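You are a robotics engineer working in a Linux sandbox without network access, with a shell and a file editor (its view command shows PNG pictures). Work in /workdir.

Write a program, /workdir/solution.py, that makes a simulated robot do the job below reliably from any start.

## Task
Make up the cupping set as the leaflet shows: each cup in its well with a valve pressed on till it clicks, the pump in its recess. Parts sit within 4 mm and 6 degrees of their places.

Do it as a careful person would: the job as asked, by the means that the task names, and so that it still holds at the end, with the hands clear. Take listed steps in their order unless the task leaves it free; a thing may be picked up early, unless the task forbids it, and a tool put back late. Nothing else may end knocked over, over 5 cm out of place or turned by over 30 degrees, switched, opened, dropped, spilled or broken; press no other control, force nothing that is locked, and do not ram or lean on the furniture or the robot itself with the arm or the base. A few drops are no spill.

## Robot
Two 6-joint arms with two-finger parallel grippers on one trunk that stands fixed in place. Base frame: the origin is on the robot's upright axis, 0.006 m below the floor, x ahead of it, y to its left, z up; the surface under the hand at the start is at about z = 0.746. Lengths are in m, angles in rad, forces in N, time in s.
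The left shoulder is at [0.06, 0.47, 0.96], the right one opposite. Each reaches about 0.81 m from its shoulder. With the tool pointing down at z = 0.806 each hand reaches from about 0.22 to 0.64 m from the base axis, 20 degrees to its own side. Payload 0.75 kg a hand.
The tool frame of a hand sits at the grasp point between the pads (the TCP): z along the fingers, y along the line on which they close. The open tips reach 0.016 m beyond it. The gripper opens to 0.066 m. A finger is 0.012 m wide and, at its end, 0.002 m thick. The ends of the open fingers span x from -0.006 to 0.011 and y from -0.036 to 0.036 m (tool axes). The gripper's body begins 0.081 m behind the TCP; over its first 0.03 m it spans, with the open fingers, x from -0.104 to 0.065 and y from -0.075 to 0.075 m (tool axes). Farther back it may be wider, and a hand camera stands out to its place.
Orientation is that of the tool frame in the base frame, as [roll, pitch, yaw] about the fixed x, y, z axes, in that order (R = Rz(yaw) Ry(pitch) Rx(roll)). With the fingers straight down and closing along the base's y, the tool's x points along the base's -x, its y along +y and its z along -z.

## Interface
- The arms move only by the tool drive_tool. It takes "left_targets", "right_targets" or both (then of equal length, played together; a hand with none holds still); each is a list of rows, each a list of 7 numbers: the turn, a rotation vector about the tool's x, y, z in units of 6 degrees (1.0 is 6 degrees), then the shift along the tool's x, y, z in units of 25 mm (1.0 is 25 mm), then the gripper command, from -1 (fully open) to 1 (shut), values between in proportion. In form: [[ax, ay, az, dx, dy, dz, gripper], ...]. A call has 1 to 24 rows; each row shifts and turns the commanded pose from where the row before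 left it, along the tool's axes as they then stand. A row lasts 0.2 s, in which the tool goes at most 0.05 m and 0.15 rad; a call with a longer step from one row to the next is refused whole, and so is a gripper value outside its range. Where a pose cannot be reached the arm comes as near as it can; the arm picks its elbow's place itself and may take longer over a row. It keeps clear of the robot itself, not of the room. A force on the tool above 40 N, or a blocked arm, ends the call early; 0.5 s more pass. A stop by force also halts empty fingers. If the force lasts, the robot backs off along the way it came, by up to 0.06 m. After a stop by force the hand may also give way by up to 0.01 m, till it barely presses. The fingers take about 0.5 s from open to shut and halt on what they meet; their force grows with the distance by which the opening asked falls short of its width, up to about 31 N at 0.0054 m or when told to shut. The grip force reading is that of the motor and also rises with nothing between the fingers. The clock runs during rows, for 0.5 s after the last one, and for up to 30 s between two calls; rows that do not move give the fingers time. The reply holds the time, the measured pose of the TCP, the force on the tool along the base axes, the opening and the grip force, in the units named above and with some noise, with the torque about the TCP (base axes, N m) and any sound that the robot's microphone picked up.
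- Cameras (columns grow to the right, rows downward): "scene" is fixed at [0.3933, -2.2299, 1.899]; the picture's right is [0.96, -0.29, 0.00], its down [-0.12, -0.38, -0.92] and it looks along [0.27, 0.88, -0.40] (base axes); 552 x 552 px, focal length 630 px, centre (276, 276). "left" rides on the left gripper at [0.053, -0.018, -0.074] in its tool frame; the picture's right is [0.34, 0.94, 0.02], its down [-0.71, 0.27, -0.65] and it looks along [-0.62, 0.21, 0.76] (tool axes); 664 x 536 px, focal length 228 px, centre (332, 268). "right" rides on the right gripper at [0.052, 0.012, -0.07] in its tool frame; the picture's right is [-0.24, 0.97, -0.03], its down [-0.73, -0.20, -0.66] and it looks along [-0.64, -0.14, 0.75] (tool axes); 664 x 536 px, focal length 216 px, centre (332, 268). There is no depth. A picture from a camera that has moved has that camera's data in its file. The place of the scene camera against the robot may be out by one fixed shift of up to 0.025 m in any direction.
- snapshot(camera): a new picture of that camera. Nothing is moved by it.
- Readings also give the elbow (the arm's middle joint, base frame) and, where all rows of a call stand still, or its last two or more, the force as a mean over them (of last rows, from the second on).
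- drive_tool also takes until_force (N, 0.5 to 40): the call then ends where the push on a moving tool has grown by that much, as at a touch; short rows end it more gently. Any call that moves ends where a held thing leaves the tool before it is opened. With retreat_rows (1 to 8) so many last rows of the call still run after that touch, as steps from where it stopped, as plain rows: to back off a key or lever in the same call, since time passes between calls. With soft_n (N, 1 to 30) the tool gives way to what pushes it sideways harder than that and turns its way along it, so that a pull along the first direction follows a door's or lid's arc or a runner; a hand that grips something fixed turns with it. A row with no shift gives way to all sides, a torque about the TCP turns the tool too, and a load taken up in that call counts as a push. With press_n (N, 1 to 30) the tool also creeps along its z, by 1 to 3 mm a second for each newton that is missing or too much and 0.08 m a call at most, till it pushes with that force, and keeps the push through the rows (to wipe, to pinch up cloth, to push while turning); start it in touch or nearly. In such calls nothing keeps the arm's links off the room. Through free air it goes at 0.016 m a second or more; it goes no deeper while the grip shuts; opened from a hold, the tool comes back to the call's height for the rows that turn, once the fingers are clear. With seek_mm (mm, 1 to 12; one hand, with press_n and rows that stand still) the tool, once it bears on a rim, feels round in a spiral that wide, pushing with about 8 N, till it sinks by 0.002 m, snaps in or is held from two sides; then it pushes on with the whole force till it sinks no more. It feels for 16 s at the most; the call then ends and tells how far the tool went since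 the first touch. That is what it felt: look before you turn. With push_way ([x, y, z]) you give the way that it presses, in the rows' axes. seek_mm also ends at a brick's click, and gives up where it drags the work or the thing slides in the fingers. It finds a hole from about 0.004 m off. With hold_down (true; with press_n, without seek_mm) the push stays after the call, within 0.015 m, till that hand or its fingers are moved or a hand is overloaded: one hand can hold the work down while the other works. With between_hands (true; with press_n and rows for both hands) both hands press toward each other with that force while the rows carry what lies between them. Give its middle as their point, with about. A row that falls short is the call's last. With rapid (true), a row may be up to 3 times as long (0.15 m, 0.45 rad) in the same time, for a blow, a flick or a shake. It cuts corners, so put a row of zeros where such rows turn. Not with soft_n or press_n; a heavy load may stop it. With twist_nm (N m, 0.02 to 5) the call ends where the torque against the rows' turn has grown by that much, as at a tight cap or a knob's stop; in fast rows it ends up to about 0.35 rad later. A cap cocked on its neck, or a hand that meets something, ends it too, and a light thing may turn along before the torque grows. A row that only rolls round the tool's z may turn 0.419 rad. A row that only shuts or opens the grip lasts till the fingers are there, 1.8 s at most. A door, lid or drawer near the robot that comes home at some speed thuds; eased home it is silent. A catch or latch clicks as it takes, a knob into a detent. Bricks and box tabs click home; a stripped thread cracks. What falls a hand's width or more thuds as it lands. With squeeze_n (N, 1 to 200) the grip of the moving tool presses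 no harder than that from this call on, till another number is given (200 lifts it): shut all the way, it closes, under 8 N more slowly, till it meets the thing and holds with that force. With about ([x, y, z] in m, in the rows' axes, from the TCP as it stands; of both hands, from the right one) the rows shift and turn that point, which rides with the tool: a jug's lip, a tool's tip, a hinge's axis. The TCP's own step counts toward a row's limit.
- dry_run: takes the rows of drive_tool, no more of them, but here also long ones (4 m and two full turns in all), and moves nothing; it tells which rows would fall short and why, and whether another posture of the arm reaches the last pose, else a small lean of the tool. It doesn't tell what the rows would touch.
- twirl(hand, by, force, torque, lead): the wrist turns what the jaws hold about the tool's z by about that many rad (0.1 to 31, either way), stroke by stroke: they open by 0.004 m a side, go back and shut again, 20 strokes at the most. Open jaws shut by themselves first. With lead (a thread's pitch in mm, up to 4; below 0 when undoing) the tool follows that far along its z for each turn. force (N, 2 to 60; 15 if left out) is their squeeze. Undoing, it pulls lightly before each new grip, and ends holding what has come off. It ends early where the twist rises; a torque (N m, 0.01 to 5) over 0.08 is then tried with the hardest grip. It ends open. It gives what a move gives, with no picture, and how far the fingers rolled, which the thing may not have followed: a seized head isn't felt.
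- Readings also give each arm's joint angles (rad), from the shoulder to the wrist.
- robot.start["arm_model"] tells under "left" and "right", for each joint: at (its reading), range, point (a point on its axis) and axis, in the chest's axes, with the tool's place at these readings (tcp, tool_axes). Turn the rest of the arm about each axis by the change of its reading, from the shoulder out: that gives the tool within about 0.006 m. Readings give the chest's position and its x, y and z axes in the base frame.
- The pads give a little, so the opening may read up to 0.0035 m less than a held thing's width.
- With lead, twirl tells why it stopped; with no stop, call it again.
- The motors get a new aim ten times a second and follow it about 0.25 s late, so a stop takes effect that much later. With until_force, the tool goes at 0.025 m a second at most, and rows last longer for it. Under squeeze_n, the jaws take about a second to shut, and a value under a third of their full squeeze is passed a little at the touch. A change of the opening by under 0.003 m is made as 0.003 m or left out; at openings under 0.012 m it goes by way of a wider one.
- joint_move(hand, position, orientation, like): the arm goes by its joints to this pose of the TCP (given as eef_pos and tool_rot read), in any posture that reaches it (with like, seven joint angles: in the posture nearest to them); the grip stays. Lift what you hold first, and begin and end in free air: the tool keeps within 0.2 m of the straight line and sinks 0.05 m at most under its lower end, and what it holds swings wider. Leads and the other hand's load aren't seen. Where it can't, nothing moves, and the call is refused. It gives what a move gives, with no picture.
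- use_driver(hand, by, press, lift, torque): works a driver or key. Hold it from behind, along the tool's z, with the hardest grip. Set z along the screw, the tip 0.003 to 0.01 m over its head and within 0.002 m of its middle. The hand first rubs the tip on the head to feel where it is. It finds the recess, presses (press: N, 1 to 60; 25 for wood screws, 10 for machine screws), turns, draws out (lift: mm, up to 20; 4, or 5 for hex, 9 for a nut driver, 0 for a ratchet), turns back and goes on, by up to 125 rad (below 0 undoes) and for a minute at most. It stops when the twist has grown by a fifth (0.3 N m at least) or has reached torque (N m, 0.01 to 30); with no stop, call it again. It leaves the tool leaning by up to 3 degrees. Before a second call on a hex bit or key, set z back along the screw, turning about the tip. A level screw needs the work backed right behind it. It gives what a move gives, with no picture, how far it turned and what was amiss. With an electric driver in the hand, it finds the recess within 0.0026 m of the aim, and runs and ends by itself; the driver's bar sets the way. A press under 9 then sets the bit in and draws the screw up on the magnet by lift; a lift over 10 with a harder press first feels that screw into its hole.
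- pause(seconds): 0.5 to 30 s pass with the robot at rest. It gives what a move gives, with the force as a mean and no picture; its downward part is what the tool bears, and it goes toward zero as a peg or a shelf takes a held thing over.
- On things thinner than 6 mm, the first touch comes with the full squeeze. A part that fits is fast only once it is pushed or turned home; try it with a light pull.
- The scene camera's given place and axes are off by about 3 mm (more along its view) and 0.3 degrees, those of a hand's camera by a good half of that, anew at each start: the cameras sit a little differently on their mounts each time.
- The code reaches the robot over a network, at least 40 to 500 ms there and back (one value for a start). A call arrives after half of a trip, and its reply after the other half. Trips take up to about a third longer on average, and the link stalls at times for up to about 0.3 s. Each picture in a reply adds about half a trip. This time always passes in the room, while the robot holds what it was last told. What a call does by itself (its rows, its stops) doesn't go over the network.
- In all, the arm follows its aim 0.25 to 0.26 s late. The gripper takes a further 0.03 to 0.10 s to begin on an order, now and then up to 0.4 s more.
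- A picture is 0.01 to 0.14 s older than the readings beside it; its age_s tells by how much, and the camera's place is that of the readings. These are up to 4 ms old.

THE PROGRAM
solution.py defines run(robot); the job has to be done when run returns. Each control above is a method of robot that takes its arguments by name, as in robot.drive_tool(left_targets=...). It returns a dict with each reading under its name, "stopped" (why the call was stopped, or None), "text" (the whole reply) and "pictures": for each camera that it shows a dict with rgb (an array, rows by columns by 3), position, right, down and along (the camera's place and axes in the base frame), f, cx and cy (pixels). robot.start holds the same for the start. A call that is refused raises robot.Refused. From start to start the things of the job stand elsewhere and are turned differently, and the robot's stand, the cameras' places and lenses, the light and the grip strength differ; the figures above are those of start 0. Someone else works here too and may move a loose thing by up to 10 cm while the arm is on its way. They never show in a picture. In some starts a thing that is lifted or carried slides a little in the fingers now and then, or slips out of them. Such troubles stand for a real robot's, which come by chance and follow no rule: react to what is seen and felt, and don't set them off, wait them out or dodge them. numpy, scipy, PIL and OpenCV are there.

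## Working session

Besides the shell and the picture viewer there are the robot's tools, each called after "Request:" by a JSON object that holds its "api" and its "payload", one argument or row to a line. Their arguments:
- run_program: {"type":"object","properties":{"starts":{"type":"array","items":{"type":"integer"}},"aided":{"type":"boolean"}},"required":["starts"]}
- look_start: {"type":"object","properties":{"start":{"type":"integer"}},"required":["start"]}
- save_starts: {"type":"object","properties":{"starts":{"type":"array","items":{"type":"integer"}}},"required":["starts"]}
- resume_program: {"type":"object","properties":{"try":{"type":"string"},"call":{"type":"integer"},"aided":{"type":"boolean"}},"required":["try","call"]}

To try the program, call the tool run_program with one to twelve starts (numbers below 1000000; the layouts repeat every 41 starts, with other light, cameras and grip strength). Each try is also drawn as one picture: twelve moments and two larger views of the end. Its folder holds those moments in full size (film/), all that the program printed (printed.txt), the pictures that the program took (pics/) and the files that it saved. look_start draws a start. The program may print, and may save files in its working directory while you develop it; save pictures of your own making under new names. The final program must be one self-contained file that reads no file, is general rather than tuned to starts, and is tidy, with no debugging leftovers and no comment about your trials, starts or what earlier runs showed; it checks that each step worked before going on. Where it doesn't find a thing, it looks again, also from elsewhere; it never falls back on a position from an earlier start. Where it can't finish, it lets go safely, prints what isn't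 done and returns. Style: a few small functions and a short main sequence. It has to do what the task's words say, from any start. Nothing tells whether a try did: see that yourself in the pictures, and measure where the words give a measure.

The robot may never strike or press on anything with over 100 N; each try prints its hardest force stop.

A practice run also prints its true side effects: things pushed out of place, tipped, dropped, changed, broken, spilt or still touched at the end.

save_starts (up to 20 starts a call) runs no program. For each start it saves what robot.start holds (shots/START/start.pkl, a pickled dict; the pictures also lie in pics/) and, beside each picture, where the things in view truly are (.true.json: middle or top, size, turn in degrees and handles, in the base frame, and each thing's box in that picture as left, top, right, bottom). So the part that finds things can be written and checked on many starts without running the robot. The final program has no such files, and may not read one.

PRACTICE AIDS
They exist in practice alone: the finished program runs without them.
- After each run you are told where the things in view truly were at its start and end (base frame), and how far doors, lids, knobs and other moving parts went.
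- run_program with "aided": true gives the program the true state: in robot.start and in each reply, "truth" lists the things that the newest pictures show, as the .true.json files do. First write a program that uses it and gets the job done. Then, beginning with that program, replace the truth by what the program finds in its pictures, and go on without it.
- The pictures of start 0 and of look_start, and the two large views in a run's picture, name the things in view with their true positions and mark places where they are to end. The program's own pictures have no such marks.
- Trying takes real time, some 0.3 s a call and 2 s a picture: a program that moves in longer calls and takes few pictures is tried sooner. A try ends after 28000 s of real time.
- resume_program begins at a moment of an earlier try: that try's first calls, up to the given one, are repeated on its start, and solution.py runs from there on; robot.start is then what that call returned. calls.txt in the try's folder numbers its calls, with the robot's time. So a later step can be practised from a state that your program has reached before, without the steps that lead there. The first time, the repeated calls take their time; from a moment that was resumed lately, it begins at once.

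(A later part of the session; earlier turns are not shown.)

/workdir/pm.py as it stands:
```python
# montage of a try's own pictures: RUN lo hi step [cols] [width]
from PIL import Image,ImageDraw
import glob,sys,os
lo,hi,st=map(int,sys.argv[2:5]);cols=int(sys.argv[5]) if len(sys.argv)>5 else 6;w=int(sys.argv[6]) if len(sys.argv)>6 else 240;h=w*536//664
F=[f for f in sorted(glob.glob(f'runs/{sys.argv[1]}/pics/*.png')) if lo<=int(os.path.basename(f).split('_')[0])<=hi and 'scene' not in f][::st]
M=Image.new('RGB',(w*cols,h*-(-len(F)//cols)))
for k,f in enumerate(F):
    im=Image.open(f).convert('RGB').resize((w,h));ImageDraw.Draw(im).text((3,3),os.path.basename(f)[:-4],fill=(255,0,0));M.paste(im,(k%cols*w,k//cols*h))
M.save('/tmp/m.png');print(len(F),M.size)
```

View /tmp/m.png

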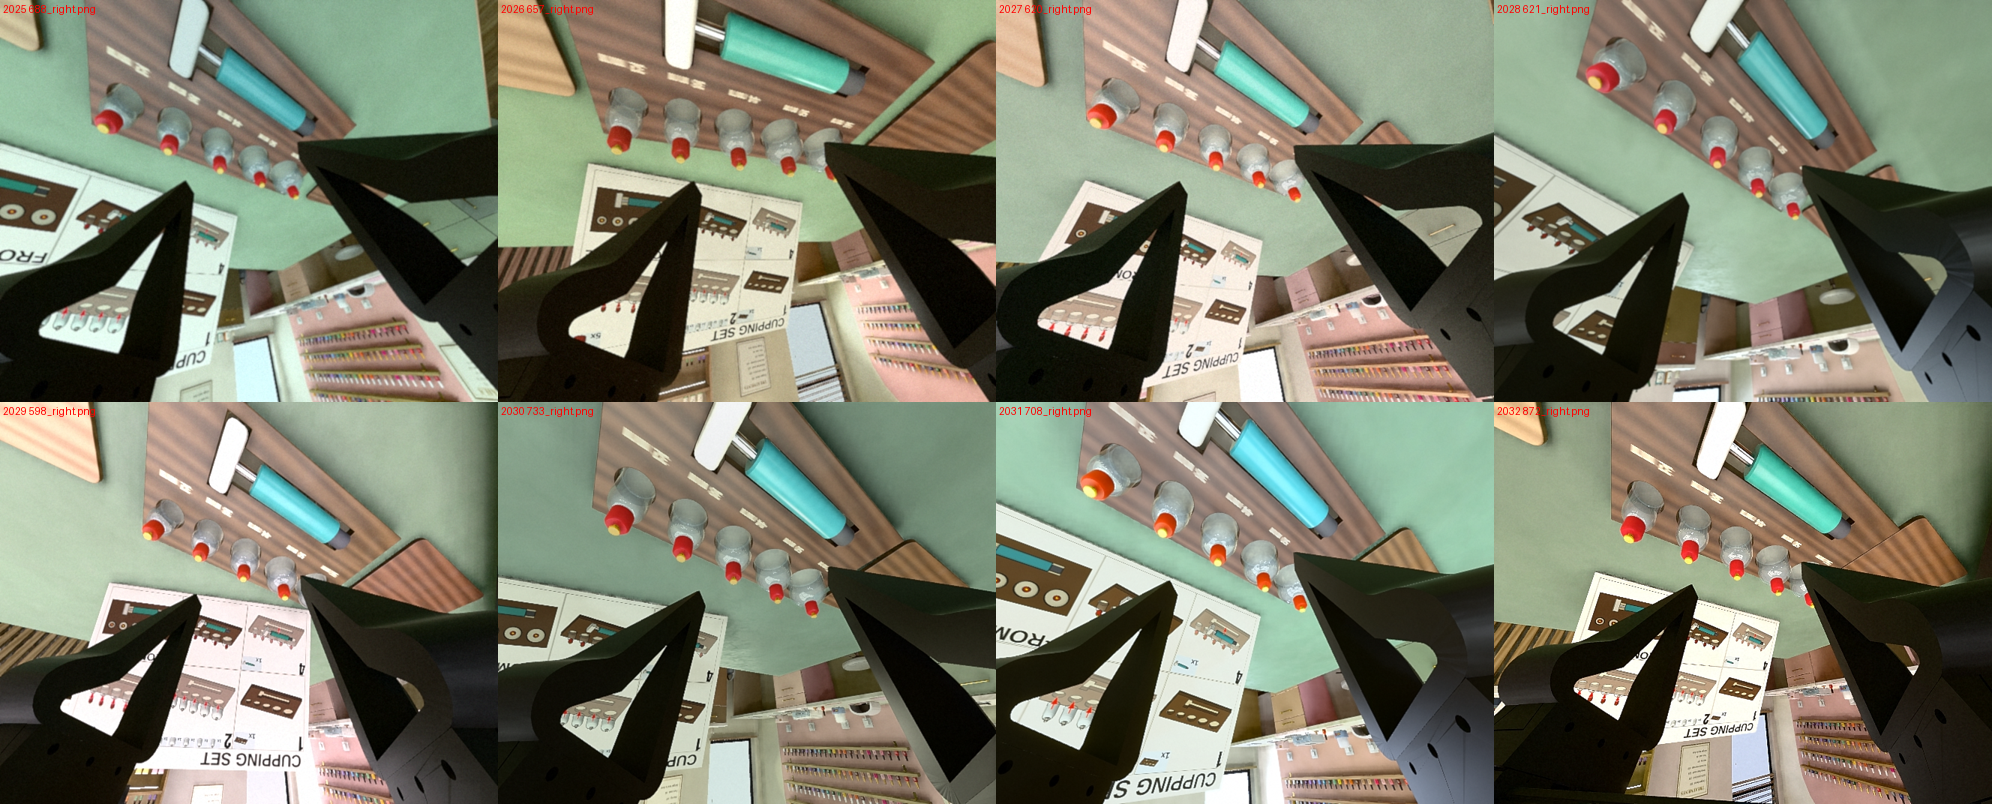

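```bash
cd /workdir && grep -n "joint_move" runs/043_start2032/calls.txt | cut -c1-140; head -3 runs/043_start2032/calls.txt | cut -c1-200; grep -n "not where it was expected" solution.py
```

```text
1:1 1.9 s joint_move
2:2 3.3 s joint_move
243:243 609.7 s joint_move
245:245 612.5 s joint_move
266:266 661.0 s joint_move
268:268 663.8 s joint_move
515:515 1217.9 s joint_move
518:518 1223.1 s joint_move
563:563 1350.2 s joint_move
565:565 1352.9 s joint_move
630:630 1506.0 s joint_move
632:632 1508.7 s joint_move
654:654 1571.4 s joint_move
656:656 1574.0 s joint_move
677:677 1634.3 s joint_move
679:679 1636.9 s joint_move
701:701 1699.5 s joint_move
703:703 1702.1 s joint_move
1 1.9 s joint_move
2 3.3 s joint_move
3 7.0 s drive_tool
1228:        raise Setback(f'the {kind.name} is not where it was expected')
```

```bash
cd /workdir && cat src/80_job.py
```

```text
# ---------------------------------------------------------------- handling

def pick(bench, plan, views):
    """Take a part with the planned grip, after a last look at it from above."""
    arm, part, kind = plan.arm, plan.part, plan.part.kind
    grip = inverse(squared(arm, kind, part.pose)) @ plan.pick
    bench.park(bench.other(arm))
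    bench.travel(arm, arm.posture(raised(plan.pick, 0.05)))
    view = arm.look()
    refine(part, views + [view], 0.003, fresh=view)
    tool, arm.opening = squared(arm, kind, part.pose) @ grip, plan.width + PLAY
    arm.place(raised(tool, 0.012 + kind.radius), stride=0.02)
    short = arm.place(raised(tool, -0.001, 0.004 if kind in CUPS else 0), tries=4)[2]
    dbg('at pick', (arm.pose() - tool)[:3, 3] * 1000, arm.sensed('force'))
    if short > 0.006:
        raise Setback(f'the fingers do not get down beside the {kind.name}')
    arm.ease_off()
    arm.open_to(0, squeeze_n=kind.squeeze)
    dbg('shut', arm.sensed('opening'), plan.width, arm.sensed('grasp_force'))
    arm.span, part.pose = float(arm.sensed('opening')), None
    if not min(plan.width, 2 * kind.radius) - 0.0045 < arm.span < plan.width + 0.002:
        arm.open_to(arm.span + PLAY)
        raise Setback(f'the fingers did not close on the {kind.name}')
    arm.part, arm.hold, arm.taken_at = part, inverse(grip), shift(z=0.001) @ arm.pose()
    arm.lift(0.05)


def release(arm):
    """Let go of the held part and lift the hand off it."""
    part, arm.part = arm.part, None
    part.pose = arm.pose() @ arm.hold
    arm.ease_off()
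    arm.open_to(float(arm.sensed('opening')) + PLAY + 0.003)
    arm.lift(0.035 + part.kind.radius)
    arm.opening = FULL_OPENING


def measure_hold(arm, views, correction):
    """See how the part lies in the fingers, where it may have slid or swung."""
    kind, tool = arm.part.kind, correction @ arm.pose()
    unturned = best_fit(kind, [tool @ arm.hold], views, 0.004, (0.003, 0.003, 1e-4, 1e-4))
    swung = tool @ shift(*kind.pinch) @ turn('y', np.linspace(-0.8, 0.8, 7)) @ shift(*-kind.pinch) @ arm.hold
    slid = shift(z=np.array([-0.4, -0.8, -1.2]) * min(kind.radius, 0.02)) @ tool @ arm.hold
    turned = best_fit(kind, [*swung, *slid], views, 0.007, (0.006, 0.006, 0.3, 1e-4))
    doubt = 0.18 if kind is VALVE else 0.06    # the fingers hide much of a valve
    score, pose = turned if turned[0] > max(unturned[0] + doubt, 0.55) else unturned
    dbg('held', [round(match(kind, pose, [v]), 2) for v in views], round(unturned[0], 2), round(turned[0], 2), (pose - tool @ arm.hold)[:3, 3] * 1000, np.degrees(turned[1] - tool @ arm.hold)[:3, 2], 'TURNED' * (pose is turned[1]))
    keep('held', kind, pose, views)
    if score < 0.35:
        raise Setback(f'the {kind.name} does not show in the fingers')
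    arm.hold = inverse(tool) @ pose


def set_down(bench, arm, tool):
    """Put the held part on the table, with the tool at about this pose."""
    bench.travel(arm, arm.posture(raised(tool, 0.045)))
    arm.place(shift(z=0.015) @ tool, stride=0.02)
    if not arm.bears_down():    # as it does if the part has slid down in the fingers
        arm.place(tool, tries=1, free=False)
    dbg('set down', (arm.pose() - tool)[:3, 3] * 1000, arm.sensed('force'))
    release(arm)


def aim_at(bench, arm, seat):
    """Look at the held part and its seat with both cameras; gives the part's goal as the arm reckons."""
    views = [arm.look(), bench.other(arm).look()]
    rough, goal = views[0].pose, let_go_pose(bench, seat)
    views[1].hide_fingers(arm, inverse(arm.pose()) @ views[1].pose)
    lined_up = line_up(bench, views)
    if seat.under:
        cup = bench.part_in(seat.under)
        cup.pose = fit(cup.kind, bench.holder @ seat.under.pose, views, 0.002, (0.004, 0.002, 0.02, 1e-4))
        dbg('cup', [round(match(cup.kind, cup.pose, [v]), 2) for v in views], (cup.pose - bench.holder @ seat.under.pose)[:3, 3] * 1000)
        keep('cup', cup.kind, cup.pose, views)
        if max(match(cup.kind, cup.pose, [view]) for view in views) < 0.3:
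            cup.seat = None
            raise Setback(f'{seat.under.name} has left its well')
        if not lined_up[0]:
            for view in views:
                centre_on(cup, view)
        goal = shift(*carry(cup.pose, COLLAR * UP))
    correction = views[0].pose @ inverse(rough)
    measure_hold(arm, views, correction)
    held, goal = arm.pose() @ arm.hold, inverse(correction) @ goal
    across = carry(inverse(goal), goal[:3, 3] + held[:3, 0])
    spin = np.arctan2(across[1], across[0])
    goal = goal @ turn('z', np.pi * round(spin / np.pi) if seat is PUMP_SEAT else spin)
    dbg('body gap', round(1000 * bench.gaps(carry(correction @ goal @ inverse(arm.hold), HAND_BODY)).min(), 1))
    if bench.gaps(carry(correction @ goal @ inverse(arm.hold), HAND_BODY)).min() < 0:
        raise Setback(f'the {seat.kind.name} has swung too far in the fingers')
    return goal


def press(arm):
    """Push the held valve down, harder and harder until it clicks, and ease off again."""
    slack = arm.command
    for _ in range(14):
        if arm.clicked() or arm.sensed('force')[2] > 33:
            break
        arm.push(-4.5 * UP)
    dbg('pressed', _, arm.sensed('force'), arm.clicked())
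    arm.drive(arm.rows(arm.command, slack, 0.01))
    arm.command = slack
    return arm.clicked()


def slide_in(bench, arm, seat):
    """Lower the held part into or onto its seat. Whenever it catches, lift it and aim anew, a little to one side."""
    def go_to(height, **options):
        return arm.place(shift(z=height) @ aim, arm.hold, seat is not PUMP_SEAT, **options)[2]

    def sinks_to(height, play):
        short = go_to(height, tries=1, stride=0.003, free=False)
        dbg('sinks', round(1000 * (short + height), 1), arm.sensed('force')[2])
        return short < play + 0.0004 * catches * (seat is PUMP_SEAT)    # the fingers may meet the holder beside it

    bench.sounds.clear()
    drift = np.zeros(2)    # half of what a valve last strayed sideways on its way down; every other aim allows for it
    for catches in range(10):
        aim = aim_at(bench, arm, seat)
        if not catches or offset(seat.kind, arm.pose() @ arm.hold, aim)[0] > 0.004:
            go_to(seat.depth + 0.005)
            aim = aim_at(bench, arm, seat)
        aim = shift(*0.0006 * np.sqrt(catches) * circle(8)[3 * catches % 8] - catches % 2 * drift) @ aim
        go_to(seat.depth + 0.002, tries=4)
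        dbg('above', (arm.pose() @ arm.hold - aim)[:3, 3] * 1000, arm.joints().round(2).tolist())
        sunk = all(map(sinks_to, (seat.depth - 0.006, 0), (0.0047, 0.006) if seat.under else (0.0035, 0.004)))
        dbg('lowered', sunk, (arm.pose() @ arm.hold - aim)[:3, 3] * 1000, arm.sensed('force'))
        if sunk and seat.under:
            aim = aim_at(bench, arm, seat)
            dbg('offset', offset(seat.kind, arm.pose() @ arm.hold, aim) * 1000)
            sunk = offset(seat.kind, arm.pose() @ arm.hold, aim).max() < 0.0065 and press(arm)
        if sunk or arm.clicked():
            return
        dbg('CAUGHT')
        off = (arm.pose() @ arm.hold - aim)[:3, 3]
        if seat.under:
            drift = np.clip(off[:2], -0.003, 0.003) / 2
        arm.lift(seat.depth + 0.005 - off[2])
    raise Setback(f'{seat.name} does not go in')


def put_in(bench, plan):
    """Carry the held part to its seat while the other hand watches, let go, and check it."""
    arm, seat, watcher = plan.arm, plan.seat, bench.other(plan.arm)
    bench.travel(arm, arm.posture(shift(z=seat.depth + 0.024) @ plan.place))
    middle = carry(shift(z=0.005) @ plan.place @ arm.hold, seat.kind.middle * UP)
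    bench.view(watcher, middle, 0.15 + 0.4 * seat.kind.height, 0, 0.5 if seat.under else 0.8)
    try:
        slide_in(bench, arm, seat)
    except Setback:
        if not arm.clicked():
            raise
    plan.part.seat = seat
    release(arm)
    arm.open_to(FULL_OPENING)
    views = [arm.look(), watcher.look()]
    for view in views:
        register(bench, view)
    confirm(bench, seat, views)


def recover(bench):
    """After a setback: raise both hands, and put back whatever one of them still holds."""
    for arm in bench.arms:
        if bench.holder is not None and arm.pose()[2, 3] < bench.table() + 0.13:
            arm.lift(0.05)
        arm.jump(arm.reading())
        arm.open_to(0 if arm.part else FULL_OPENING)
    for arm in bench.arms:
        if arm.part:
            bench.park(bench.other(arm))
            set_down(bench, arm, arm.taken_at)


# ---------------------------------------------------------------- the job

def choose_move(bench, seat):
    """The next move for a seat, as its plan, the seat of the part to take, and whether it may go there already.

    A part that has fallen into the seat comes first, and so does one that hems in the part to take.
    """
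    def aside(part):
        its_seat = next(seat for seat in SEATS if seat.kind is part.kind and not bench.part_in(seat))
        return plan_move(bench, [part], its_seat, direct=False), its_seat, False

    def cost_without(other):
        pose, other.pose = other.pose, None
        cost = plan_move(bench, [plan.part], seat).cost
        other.pose = pose
        return cost

    lost = [part for part in bench.parts if part.kind is seat.kind and not part.seat and part.pose is None]
    if lost:
        seek(bench, lost, lost[0].last_seen)
    loose, to_seat = [p for p in bench.parts if not p.seat and p.pose is not None], inverse(bench.holder @ seat.pose)
    fallen_in = [part for part in loose if seat.kind.gaps(carry(to_seat @ part.pose, part.kind.skin)).min() < 0.002]
    for part in fallen_in:
        if part.kind is not seat.kind:
            return aside(part)
    parts = fallen_in or [part for part in loose if part.kind is seat.kind]
    if not parts:
        raise Setback(f'no {seat.kind.name} is in sight')
    plan = plan_move(bench, [part for part in parts if part.failures == min(part.failures for part in parts)], seat)
    others = [(part.gaps(plan.part.middle()[None]), part) for part in loose if part is not plan.part]
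    gap, neighbour = min(others, key=first, default=(1, None))
    if plan.cost > 3.5 and gap < 0.04 and cost_without(neighbour) + 0.5 <= plan.cost:
        move = aside(neighbour)
        if move[0].cost + 2 * neighbour.failures < plan.cost:
            return move
    return plan, seat, True


def move_part(bench, part, seat, direct, looker):
    """Look closely at a part, then take it to its seat or to a spot on the way there."""
    views = study(bench, part, looker)
    if not seat.under and sits_in(bench, part, seat):
        part.seat = seat
        return
    plan = plan_move(bench, [part], seat, direct)
    dbg('PLAN', seat.name, round(plan.cost, 2), plan.arm.side, 'final' if plan.seat else 'relay', plan.width, 'tilts', [round(np.degrees(np.arccos(-t[2, 2])) * -np.sign(t[2, 0])) for t in (plan.pick, plan.place)], plan.pick[:3, 3] * 1000, plan.place[:3, 3] * 1000)
    if plan.cost == np.inf:
        raise Setback(f'there is no way to grip the {part.kind.name}')
    pick(bench, plan, views)
    if plan.seat:
        put_in(bench, plan)
    else:
        set_down(bench, plan.arm, plan.place)
        part.moves += 1
        part.failures += part.moves > 2


def advance(bench, seat):
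    """Bring a part one move nearer to a seat, or its neighbour out of its way."""
    if any(arm.part for arm in bench.arms):
        raise Setback('a hand is still full')
    follow_holder(bench)
    plan, seat, direct = choose_move(bench, seat)
    try:
        move_part(bench, plan.part, seat, direct, plan.arm if plan.cost < np.inf else bench.nearest(plan.part.middle()))
    except TROUBLES:
        plan.part.failures += 1
        raise


def attempt(bench, step, *arguments):
    """Take a step and tell whether it worked; if it did not, get ready for another."""
    try:
        step(bench, *arguments)
        return True
    except TROUBLES as setback:
        print(f'Setback: {setback}.')
        dbg('SETBACK', setback)
    for _ in range(4):
        with contextlib.suppress(*TROUBLES):
            recover(bench)
            break
        dbg('SETBACK in recover')
    return False


def fill(bench):
    """Fill the seats: cups, valves, pump. Those hardest to reach go first; one that gives trouble waits a turn."""
    def priority(seat):
        return SEATS.index(seat) // len(CUPS), setbacks[seat] // 2, -bench.reach(carry(bench.holder, seat.pose[:3, 3]))

    setbacks = dict.fromkeys(SEATS, 0)
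    for _ in range(6 * len(SEATS)):
        waiting = [seat for seat in SEATS if not bench.part_in(seat) and setbacks[seat] < 8
                   and (not seat.under or bench.part_in(seat.under))]
        if not waiting:
            return
        seat = min(waiting, key=priority)
        setbacks[seat] += not attempt(bench, advance, seat)


def survey(bench):
    """Find the holder, then the valves and the pump, then the cups, looking first beside the holder's ends."""
    for arm in bench.arms:
        arm.jump(PARKED)
    find_holder(bench)
    for part in bench.parts:
        part.last_seen = carry(bench.holder, [-0.32 if part.kind in CUPS else 0.33, 0, 0])
    for parts in (bench.parts[len(CUPS):], bench.parts[:len(CUPS)]):
        seek(bench, parts, parts[0].last_seen)


def inspect(bench):
    """Look the whole set over; a part that does not show in its seat counts as loose again."""
    follow_holder(bench)
    views = []
    for arm in bench.arms:
        bench.park(bench.other(arm))
        views.append(bench.view(arm, bench.holder[:3, 3] + 0.02 * UP, 0.22, 0, 1))
    line_up(bench, views)
    for seat in [seat if bench.part_in(seat) else seat.under for seat in VALVE_SEATS] + [PUMP_SEAT]:
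        if bench.part_in(seat.under or seat):
            with contextlib.suppress(Setback):
                confirm(bench, seat, views)


def withdraw(bench):
    for arm in bench.arms:
        bench.park(arm)


def run(robot):
    bench = Bench(robot)
    if any(attempt(bench, survey) for _ in range(3)):
        fill(bench)
        for _ in range(2):
            if any(attempt(bench, inspect) for _ in range(3)) and all(map(bench.part_in, SEATS)):
                break
            fill(bench)
        any(attempt(bench, withdraw) for _ in range(3))
    undone = [seat.name for seat in SEATS if not bench.part_in(seat)]
    print('Not in place: ' + ', '.join(undone) + '.' if undone else 'The set is made up.')
```

```bash
cd /workdir && sed -n 1120,1290p solution.py
```

```text
    picks = {part: grip_costs(bench, part, part.pose) for part in parts}
    ends = grip_costs(bench, parts[0], let_go_pose(bench, seat))
    plans = [best_leg(part, picks[part], ends, seat) for part in parts]
    plans = [plan if direct else plan._replace(cost=np.inf) for plan in plans]
    for part in sorted(parts, key=lambda part: lowest(picks[part])):
        if min(plans, key=first).cost > lowest(picks[part]) + lowest(ends) + 1.2:
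            poses = sorted(spare_poses(bench, part, not direct), key=lambda pose: by_way_of(pose, True).cost)
            plans += [by_way_of(pose, False) for pose in poses[:4] + poses[4:40:6]]
    return min(plans, key=first)


# ---------------------------------------------------------------- finding things

def spot_holder(bench):
    """Sweep the table from on high until a camera shows the holder; gives that arm."""
    for swing, arm in itertools.product((0.8, 0.25, 1.2, -0.3, 0.55, 0), bench.arms):
        arm.move(PARKED + [swing * arm.sign[0], 0.15, -0.2, 0, -0.35, 0])
        view = arm.look()
        seen_from = sight_holder(view)
        if seen_from is not None:
            bench.holder, _ = calibrate(bench.arms, [(view, seen_from)])
            bench.to_layout = inverse(bench.holder)
            return arm
        arm.move(PARKED)
    raise Setback('the holder is not in sight')


def find_holder(bench):
    """Locate the holder and calibrate both arms on it."""
    finder = spot_holder(bench)
    for distance in (0.3, 0.26, 0.34):
        sightings = []
        for arm in (finder, bench.other(finder)):
            bench.park(bench.other(arm))
            for wish in ((0, 1, 0), (-1, 1.1, 1.4), (0, 1.5, 0), (1, 1.1, -1.4), (0.5, 0.7, 0), (-0.75, 0.7, 0)):
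                view = bench.view(arm, bench.holder[:3, 3], distance, *wish)
                seen_from = sight_holder(view, bench.holder)
                if seen_from is not None:
                    sightings.append((view, seen_from))
                    bench.holder, agree = calibrate(bench.arms, sightings)
                    bench.to_layout = inverse(bench.holder)
        views = {arm: [view for view, _ in sightings if view.arm is arm] for arm in bench.arms}
        if min(map(len, views.values())) >= 3 and (~agree).sum() <= 1:
            for view, seen_from in sightings:
                view.pose = bench.holder @ seen_from
            for arm in bench.arms:
                bench.learn_green(views[arm])
            return
    raise Setback('the looks at the holder do not agree')


def follow_holder(bench):
    """Find the holder again, with nothing in the way, if it is no longer where it was."""
    for wish, arm in itertools.product(((0, 1.1), (-0.7, 0.9), (0.7, 0.9)), bench.arms):
        if not bench.holder_astray:
            break
        bench.park(bench.other(arm))
        view = bench.view(arm, bench.holder[:3, 3], 0.32, *wish)
        seen_from = sight_holder(view, bench.holder)
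        if seen_from is not None:
            x, y, *_, yaw = difference(bench.holder, view.pose @ inverse(seen_from))
            bench.holder, bench.holder_astray = bench.holder @ shift(x, y) @ turn('z', yaw), False
    bench.settle()


def recognise(bench, parts, views, demand):
    """Give each of some parts of one family the pose in which the views show it as well as demanded, or None."""
    kinds, options = list(dict.fromkeys(part.kind for part in parts)), []
    for part in parts:
        part.pose = None
    spots = likely_spots(kinds[len(kinds) // 2], views, bench.table() + BOARD)
    for spot in spots[bench.part_gaps(spots) > 0][:len(parts) + len(views) + 2]:
        on_holder = (abs(carry(inverse(bench.holder), spot)) < HOLDER)[:2].all()
        options += identify(kinds, np.r_[spot[:2], bench.table() + (0.018 if on_holder else 0.006)], views)
    options += [(*best_fit(VALVE, [bench.holder @ seat.pose], views, 0.004), VALVE) for seat in VALVE_SEATS
                if VALVE in kinds and bench.part_in(seat.under) and not bench.part_in(seat)]
    for score, pose, kind in sorted(options, key=first, reverse=True):
        waiting = [part for part in parts if part.kind is kind and part.pose is None]
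        if score > demand and waiting and bench.part_gaps(carry(pose, [kind.middle * UP])) > 0.003:
            waiting[0].pose = pose


def seek(bench, parts, near):
    """Look for some parts, first near a point and then wherever they have been looked for least."""
    families = [[part for part in parts if part.kind in kinds] for kinds in (CUPS, [PUMP], [VALVE])]
    places = carry(bench.holder, grid(np.arange(-0.55, 0.6, 0.1), np.arange(-0.2, 0.4, 0.09), [0]))
    targets = np.array([near] + [place for place in places if bench.reach(place) < 0.78])
    remoteness, views = length(targets - near), []
    for spread, demand in np.linspace((0.1, 0.68), (0.25, 0.55), 10):
        target = targets[remoteness.argmin()]
        remoteness += 3 * spread * np.exp(-(length(targets - target) / spread) ** 2)
        arm = bench.nearest(target)
        bench.park(bench.other(arm))
        views += [bench.view(arm, target, 0.27, around, 1.15, -around) for around in chance.normal((-1, 1), 0.3)]
        for family in families:
            if any(part.pose is None for part in family):
                recognise(bench, family, views, demand)
        if all(part.pose is not None for part in parts):
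            return


def refine(part, views, slack, guesses=(), fresh=None):
    """Update a part's pose from close views; it is lost if they, or a fresh one among them, do not show it."""
    kind, part.last_seen = part.kind, part.middle()
    score, pose = best_fit(kind, [part.pose, *guesses], views, slack)
    part.pose = pose if score > 0.5 and (not fresh or match(kind, pose, [fresh]) > 0.35) else None
    if part.pose is None:
        raise Setback(f'the {kind.name} is not where it was expected')
    heading, tilt = np.arctan2(pose[1, 2], pose[0, 2]), np.arccos(pose[2, 2])
    for at_rest in (0, np.pi / 2) if kind is VALVE else (0,):
        if abs(tilt - at_rest) < (0.17 if kind is VALVE else 0.11):
            guess = shift(*part.middle()) @ turn('z', heading) @ turn('y', at_rest) @ shift(z=-kind.middle)
            part.pose = fit(kind, guess, views, 0.002, (0.01, 0.01, 1e-4, 1e-4))


def check_size(bench, cup, views):
    """If close views show a cup to be another one of the set, the two change places."""
    def likeness(part):
        return best_fit(part.kind, [cup.pose], views, 0.005)[0] + 0.03 * (part is cup)

    other = max((part for part in bench.parts if part.kind in CUPS and not part.seat), key=likeness)
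    if other is not cup:
        cup.pose, other.pose = other.pose, cup.pose
        raise Setback(f'what seemed the {cup.kind.name} is the {other.kind.name}')


def study(bench, part, arm):
    """Measure a part in two close views. A valve may have rolled and turned, so every way for it to rest is tried."""
    bench.park(bench.other(arm))
    distance = 0.15 + 0.5 * part.kind.height
    views = [bench.view(arm, part.middle(), distance, around, 1.1, -around) for around in (-1, 1)]
    for slack in (0.008, 0.005):
        spot = np.r_[part.middle()[:2], carry(part.pose, part.kind.skin)[:, 2].min()]
        refine(part, views, slack, resting_poses(VALVE, spot, 10) if part.kind is VALVE else ())
    if part.kind in CUPS:
        check_size(bench, part, views)
    return views


def offset(kind, pose, goal):
    """How far either end of a part is from a goal at most: sideways, and up or down."""
    ends = np.outer([0, kind.height], UP)
    off = carry(pose, ends) - carry(goal, ends)
    return np.array([length(off[:, :2]).max(), abs(off[:, 2]).max()])


def register(bench, view):
    """Line a view up with the holder, and tell whether that shows well enough for it."""
    rough, view.lowest, options = view.pose, bench.holder[2, 3], []
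    for reaches in ((6, 4, 3, 2), (18, 12, 8, 5, 3, 2)):
        view.pose = rough
        options.append((align(view, bench.holder, reaches, (0.001, 0.002)), view.pose))
    _, view.pose = max(*options, (0.36, rough), key=first)
    return view.pose is not rough


def line_up(bench, views):
    """Line views up with the holder and tell for each whether that worked; for one at least it has to."""
    lined_up = [register(bench, view) for view in views]
    bench.holder_astray = not any(lined_up)
    if bench.holder_astray:
        raise Setback('the holder is not where it was')
    return lined_up


def centre_on(cup, view):
    """Shift a view across its line of sight until it shows a cup where that is."""
    off = (cup.pose - fit(cup.kind, cup.pose, [view], 0.004, (0.004, 0.004, 1e-4, 1e-4)))[:3, 3]
    sight = unit(carry(cup.pose, COLLAR * UP) - view.pose[:3, 3])
    view.pose = shift(*off - (off @ sight) * sight) @ view.pose
```

```bash
cd /workdir && python3 pm.py 043_start2032 500 725 2 7 280
```

```text
24 (1960, 904)
```

View /tmp/m.png

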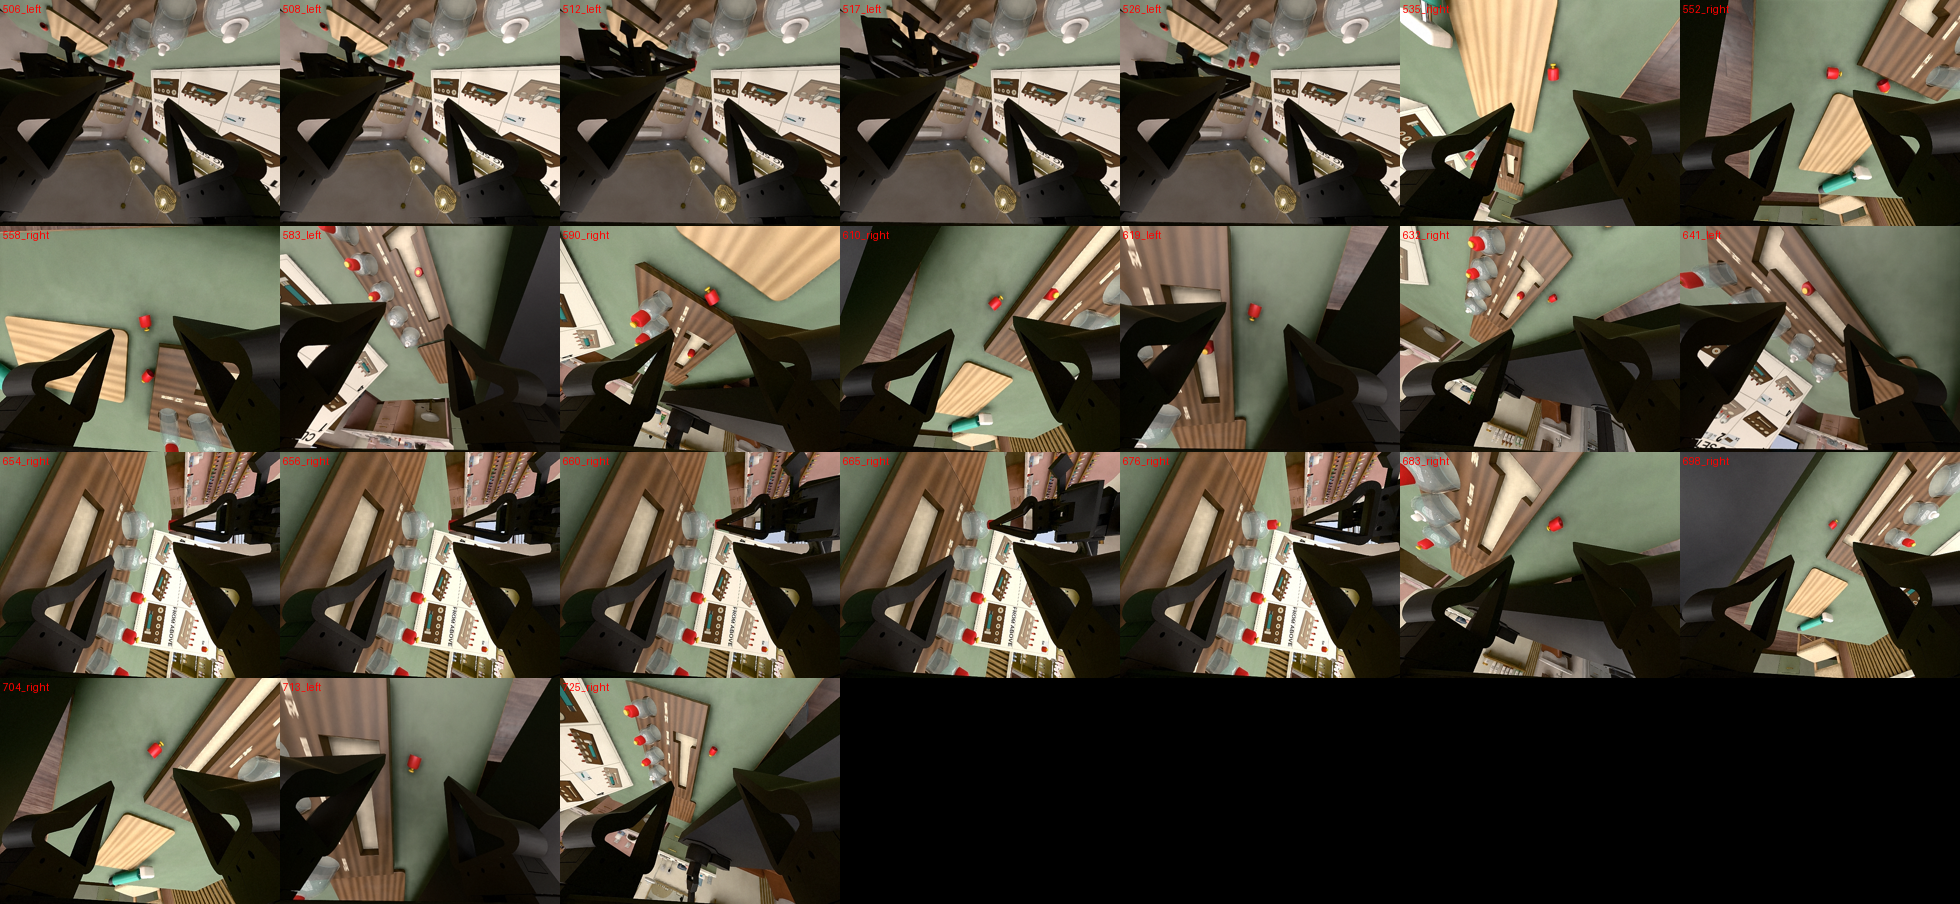

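```bash
cd /workdir && sed -n 505,730p runs/043_start2032/calls.txt | awk '{printf "%s:%s ", $1, substr($4,1,5)} END{print ""}'; ls runs/043_start2032/pics/*.png | xargs -n1 basename | awk -F_ '$1>=545' | tr '\n' ' '; tail -1 runs/043_start2032/calls.txt
```

```text
505:drive 506:drive 507:drive 508:drive 509:drive 510:drive 511:drive 512:drive 513:drive 514:drive 515:joint 516:drive 517:drive 518:joint 519:drive 520:drive 521:drive 522:drive 523:drive 524:snaps 525:drive 526:drive 527:snaps 528:drive 529:drive 530:snaps 531:drive 532:drive 533:snaps 534:drive 535:drive 536:snaps 537:drive 538:drive 539:drive 540:drive 541:drive 542:drive 543:drive 544:drive 545:drive 546:drive 547:drive 548:drive 549:drive 550:drive 551:drive 552:drive 553:snaps 554:drive 555:drive 556:snaps 557:drive 558:drive 559:drive 560:drive 561:snaps 562:drive 563:joint 564:drive 565:joint 566:drive 567:drive 568:drive 569:drive 570:drive 571:snaps 572:drive 573:drive 574:snaps 575:drive 576:drive 577:drive 578:drive 579:snaps 580:drive 581:drive 582:snaps 583:drive 584:drive 585:snaps 586:drive 587:drive 588:drive 589:drive 590:drive 591:drive 592:drive 593:drive 594:drive 595:snaps 596:snaps 597:snaps 598:drive 599:drive 600:snaps 601:snaps 602:drive 603:drive 604:drive 605:snaps 606:snaps 607:drive 608:drive 609:drive 610:drive 611:drive 612:drive 613:drive 614:drive 615:snaps 616:snaps 617:drive 618:drive 619:drive 620:snaps 621:drive 622:drive 623:snaps 624:drive 625:drive 626:drive 627:drive 628:snaps 629:drive 630:joint 631:drive 632:joint 633:drive 634:drive 635:drive 636:drive 637:drive 638:snaps 639:drive 640:drive 641:snaps 642:drive 643:drive 644:snaps 645:drive 646:drive 647:snaps 648:drive 649:drive 650:drive 651:drive 652:snaps 653:drive 654:joint 655:drive 656:joint 657:drive 658:drive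 659:drive 660:drive 661:drive 662:snaps 663:drive 664:snaps 665:drive 666:drive 667:snaps 668:drive 669:drive 670:snaps 671:drive 672:drive 673:drive 674:drive 675:snaps 676:drive 677:joint 678:drive 679:joint 680:drive 681:drive 682:drive 683:drive 684:drive 685:snaps 686:drive 687:drive 688:snaps 689:drive 690:drive 691:snaps 692:drive 693:drive 694:snaps 695:drive 696:drive 697:drive 698:drive 699:snaps 700:drive 701:joint 702:drive 703:joint 704:drive 705:drive 706:drive 707:drive 708:drive 709:drive 710:snaps 711:drive 712:snaps 713:drive 714:drive 715:drive 716:drive 717:snaps 718:drive 719:drive 720:snaps 721:drive 722:snaps 723:drive 724:drive 725:drive 726:drive 727:drive 728:drive 729:drive 730:drive 
552_right.png 555_right.png 558_right.png 580_left.png 583_left.png 587_right.png 590_right.png 593_right.png 610_right.png 614_right.png 619_left.png 629_right.png 632_right.png 638_left.png 641_left.png 644_left.png 654_right.png 655_left.png 656_right.png 659_left.png 660_right.png 664_left.png 665_right.png 675_left.png 676_right.png 680_right.png 683_right.png 688_left.png 698_right.png 701_right.png 704_right.png 708_right.png 713_left.png 723_right.png 725_right.png 728_right.png 731_right.png 736_left.png 747_right.png 750_right.png 753_right.png 756_right.png 761_left.png 773_right.png 775_right.png 780_left.png 783_left.png 785_left.png 795_right.png 796_left.png 797_right.png 800_left.png 801_right.png 805_left.png 806_right.png 817_left.png 818_right.png 822_right.png 825_right.png 828_right.png 841_left.png 842_right.png 843_left.png 846_right.png 847_left.png 852_right.png 853_left.png 864_right.png 865_left.png 869_left.png 872_right.png 808 1951.8 s drive_tool
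```

```bash
cd /workdir && python3 pm.py 043_start2032 676 800 1 8 248
```

```text
28 (1984, 800)
```

View /tmp/m.png

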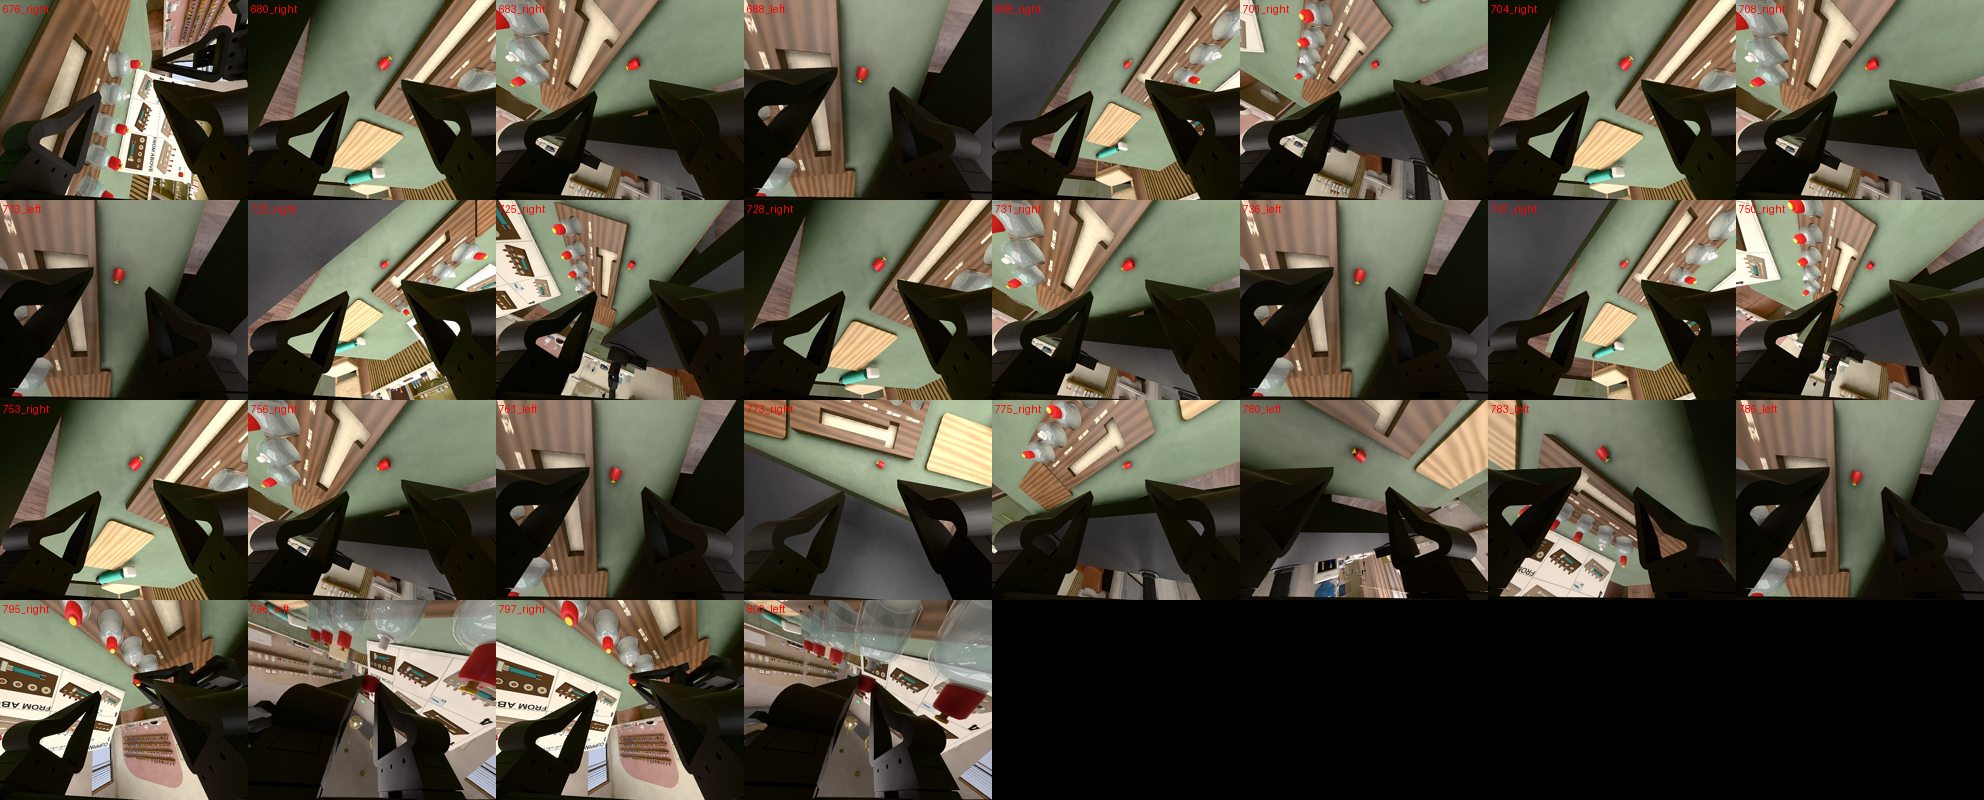

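```bash
cd /workdir && sed -n 985,1130p solution.py
```

```text
    def travel(self, arm, goal):
        route = self.route(arm, goal, 0.025) or self.route(arm, goal, 0.008)
        if not route:
            raise Setback(f'no free way for the {arm.side} arm')
        stride = 0.018 if arm.part else 0.035
        for q in route:
            try:
                arm.move(q, stride)
            except Stall:    # as may happen where the wrist passes through straight
                arm.jump(arm.reading())
                arm.move(q, stride)

    def park(self, arm):
        if abs(arm.joints() - PARKED).max() > 0.15:
            self.travel(arm, PARKED)

    def view(self, arm, target, distance, around=0., height=1., roll=0.):
        """Look at a point from as nearly as the arm can: this far around from its own side, this high (rad)."""
        toward = target - arm.base[:3, 3]
        options = grid(np.linspace(-1.5, 1.5, 13), np.linspace(0.3, 1.5, 7), np.linspace(-2.1, 2.1, 7),
                       [1, 1.25, 1.6, 2.1, 3])
        poses = (shift(*target) @ turn('z', np.arctan2(toward[1], toward[0]) + options[:, 0])
                 @ turn('y', np.pi / 2 + options[:, 1]) @ turn('z', options[:, 2]) @ shift(z=-distance * options[:, 3])
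                 @ turn('y', GAZE) @ shift(*-arm.mount[:3, 3]))
        q, cost = arm.postures(poses)
        cost = 0.2 * cost + (options - [around, height, roll, 0.7]) ** 2 @ [0.6, 1, 0.1, 0.4]
        order = np.argsort(cost)[:np.isfinite(cost).sum()]
        for at in range(0, len(order), 20):
            batch = q[order[at:at + 20]]
            clear = batch[self.clearance(arm, batch) > 0.022]
            if len(clear):
                self.travel(arm, clear[0])
                view = arm.look()
                if arm in self.green:
                    self.chart(view)
                return view
        raise Setback(f'the {arm.side} arm finds no place to look from')


# ---------------------------------------------------------------- planning

PLAY = 0.008    # how much wider than a part the fingers open
Plan = collections.namedtuple('Plan', 'cost part arm width pick place seat')


def squared(arm, kind, pose):
    """A part's pose; a round part is spun so that its y axis is level and, if it stands, across the arm's reach."""
    z = pose[:3, 2]
    y = unit(np.cross(z, (pose - arm.base)[:3, 3] * [1, 1, 0] if abs(z[2]) > 0.7 else -UP))
    return pose if kind is PUMP else frame(pose[:3, 3], np.c_[np.cross(y, z), y, z])


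def let_go_pose(bench, seat):
    """Where a part is let go; the pump a little high, as the fingers do not fit into its recess."""
    return shift(z=0.005 * (seat is PUMP_SEAT)) @ bench.holder @ seat.pose


def tool_costs(bench, arm, part, tools, width, rough=False):
    """How awkward and cramped each of some tool poses is around a part.

    A rough cost heeds only the table and the trunk. After failures with the part, tighter poses will do.
    """
    costs, downward = np.full(tools.shape[:-2], np.inf), (tools[..., 2, 2] < -0.25) & (abs(tools[..., 2, 1]) < 0.6)
    costs[downward] = arm.postures(tools[downward])[1] + 3 * tools[downward][:, 2, 1] ** 2
    costs[costs > 4] = np.inf
    hand = hand_points(width + PLAY)
    hand = hand[ConvexHull(hand).vertices] if rough else hand
    points = carry(tools[np.isfinite(costs)], hand)
    gaps = np.minimum(points[..., 2] - bench.table(), trunk_gaps(points)) if rough else bench.gaps(points, part)
    ease = ((gaps + 0.0007 * min(part.failures, 5)) / (0.003 + 0.12 * (FINGERTIP[2] - hand[:, 2]))).min(-1)
    costs[np.isfinite(costs)] += np.where(ease > 0.1, 2 * np.maximum(0, 1 - ease) ** 2, np.inf)
    return costs


def grip_costs(bench, part, pose, rough=False):
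    """For each arm, the cost of each grip on a part at a pose, and the tool's best pose for it."""
    kind, table = part.kind, {}
    onto_table = shift(z=max(0, bench.table() + 0.001 - carry(pose, kind.skin)[:, 2].min()))
    for arm in bench.arms:
        tools = squared(arm, kind, pose) @ kind.spins @ kind.grips[:, None]
        costs = np.zeros(tools.shape[:2])
        for width in np.unique(kind.widths):
            alike = kind.widths == width
            costs[alike] = tool_costs(bench, arm, part, onto_table @ tools[alike], width, rough)
        best = range(len(costs)), costs.argmin(1)
        table[arm] = costs[best] + kind.drawbacks / 2, tools[best]
    return table


def best_leg(part, starts, stops, seat=None):
    """The cheapest way for one grip to take a part from one pose to another, given the grip costs at both.

    After a failure with the part, other grips get their turn.
    """
    kind, legs = part.kind, []
    for arm in starts:
        (pick_costs, picks), (place_costs, places) = starts[arm], stops[arm]
        makeshift_way = (kind.drawbacks > 1) * length((picks - places)[:, :3, 3])
        extra = kind.seating_drawbacks if seat else 0.5 + 0.5 * part.moves ** 2 + 2 * makeshift_way
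        if seat and seat.under:    # to press a valve on, the shoulder is commanded well beyond where it stands
            extra = extra + 40 * np.maximum(0, arm.posture(places)[:, 1] + 0.09 - arm.high[1])
        costs = pick_costs + place_costs + extra
        grip = (costs + 0.4 * part.failures * chance.random(len(costs))).argmin()
        legs.append(Plan(costs[grip], part, arm, kind.widths[grip], picks[grip], places[grip], seat))
    return min(legs, key=first)


def spare_poses(bench, part, aside):
    """Poses in which a part can be put down on the bare table, within easy reach of both arms or of one.

    What is only put aside keeps clear of where the arms hand things over.
    """
    kind, spots = part.kind, MAP[::17, ::17][bench.room[::17, ::17] > 0.04] + (bench.table() + 0.001) * UP
    spots = spots[bench.part_gaps(spots + 0.02 * UP, part) > 0.05]
    reaches = np.array([length(spots - arm.base[:3, 3]) for arm in bench.arms])
    for_both, for_one = reaches.max(0), abs(reaches - 0.5) + 0.5 * length(spots - bench.holder[:3, 3])
    if aside:
        spots = spots[np.unique(np.argsort(for_one + (for_both < 0.74 + kind.height / 2))[:, :12])]
    else:
        spots = spots[np.union1d(np.argsort(for_both)[:16], np.argsort(for_one)[:, :4])]
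    poses = np.array([pose for spot in spots for pose in resting_poses(kind, spot, 12)]).reshape(-1, 4, 4)
    skins = carry(poses, kind.skin) + 0.004 * UP
    return poses[(bench.gaps(skins, part).min(1) > 0.002) & (bench.part_gaps(skins, part).min(1) > 0.03)]


def plan_move(bench, parts, seat, direct=True):
    """The best move of one of some parts: straight to a seat, or to a spot from where another grip gets it there."""
    def by_way_of(pose, rough):
        stops = grip_costs(bench, part, pose, rough)
        leg, onward = best_leg(part, picks[part], stops), best_leg(part, stops, ends, seat)
        risk = 15 * max(0, 0.09 - read_map(bench.inland, pose[None, :3, 3])[0])
        return leg._replace(cost=leg.cost + risk + min(onward.cost, 9 if direct else 1))

    def lowest(table):
        return min(costs.min() for costs, _ in table.values())

    picks = {part: grip_costs(bench, part, part.pose) for part in parts}
    ends = grip_costs(bench, parts[0], let_go_pose(bench, seat))
    plans = [best_leg(part, picks[part], ends, seat) for part in parts]
    plans = [plan if direct else plan._replace(cost=np.inf) for plan in plans]
    for part in sorted(parts, key=lambda part: lowest(picks[part])):
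        if min(plans, key=first).cost > lowest(picks[part]) + lowest(ends) + 1.2:
            poses = sorted(spare_poses(bench, part, not direct), key=lambda pose: by_way_of(pose, True).cost)
            plans += [by_way_of(pose, False) for pose in poses[:4] + poses[4:40:6]]
    return min(plans, key=first)
```

```bash
cd /workdir && grep -n "^def \|^class " solution.py | sed -n 1,200p | tr '\n' ';' | cut -c1-6000
```

```text
25:class Setback(Exception):;29:class Stall(Setback):;38:def shift(x=0., y=0., z=0.):;45:def turn(axis, angle):;53:def frame(position, rotation):;59:def nudge(six):;64:def difference(start, end):;70:def carry(pose, points):;76:def length(vectors):;80:def unit(vectors):;84:def box_gap(points, low, high):;89:def grid(*axes):;93:def slope(function, at):;99:def robust_fit(misfit, guess, spread, noise, rounds=3):;124:class Arm:;324:def finger_points(opening, heights):;331:def box_points(low, high, step=0.018):;342:def hand_points(opening):;353:def trunk_gaps(points):;357:def raised(tool, height, leeway=0.05):;377:def camera_pose(picture):;382:class View:;497:def along_polygon(corners, step=0.005):;507:def circle(count):;517:def inside_hollows(points):;524:def holder_outline(view, holder):;543:def align(view, holder, reaches, spread):;555:def shows_hollows(view, holder):;566:def holder_guesses(view, height):;588:def sight_holder(view, expected=None):;608:def calibrate(arms, sightings):;642:class Piece:;668:class Kind:;707:def cup_kind(name, rim):;720:def valve_kind():;733:def pump_kind():;744:def fit(kind, pose, views, slack, spread=(0.03, 0.01, 0.3, 0.3)):;769:def match(kind, pose, views):;775:def best_fit(kind, guesses, views, slack, *spread):;784:def likely_spots(kind, views, level):;801:def resting_poses(kind, spot, count, tilts=(90,)):;808:def identify(kinds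, spot, views):;826:class Seat:;841:class Part:;865:def read_map(layer, points):;869:def depth_in(region):;874:class Bench:;1030:def squared(arm, kind, pose):;1037:def let_go_pose(bench, seat):;1042:def tool_costs(bench, arm, part, tools, width, rough=False):;1059:def grip_costs(bench, part, pose, rough=False):;1074:def best_leg(part, starts, stops, seat=None):;1092:def spare_poses(bench, part, aside):;1110:def plan_move(bench, parts, seat, direct=True):;1134:def spot_holder(bench):;1148:def find_holder(bench):;1172:def follow_holder(bench):;1186:def recognise(bench, parts, views, demand):;1203:def seek(bench, parts, near):;1222:def refine(part, views, slack, guesses=(), fresh=None):;1236:def check_size(bench, cup, views):;1247:def study(bench, part, arm):;1260:def offset(kind, pose, goal):;1267:def register(bench, view):;1277:def line_up(bench, views):;1286:def centre_on(cup, view):;1293:def sits_in(bench, part, seat):;1298:def confirm(bench, seat, views):;1312:def pick(bench, plan, views):;1335:def release(arm):;1345:def measure_hold(arm, views, correction):;1359:def set_down(bench, arm, tool):;1368:def aim_at(bench, arm, seat):;1395:def press(arm):;1407:def slide_in(bench, arm, seat):;1438:def put_in(bench, plan):;1458:def recover(bench):;1473:def choose_move(bench, seat):;1509:def move_part(bench, part, seat, direct, looker):;1527:def advance(bench, seat):;1540:def attempt(bench, step, *arguments):;1554:def fill(bench):;1569:def survey(bench):;1580:def inspect(bench):;1594:def withdraw(bench):;1599:def run(robot):;
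```

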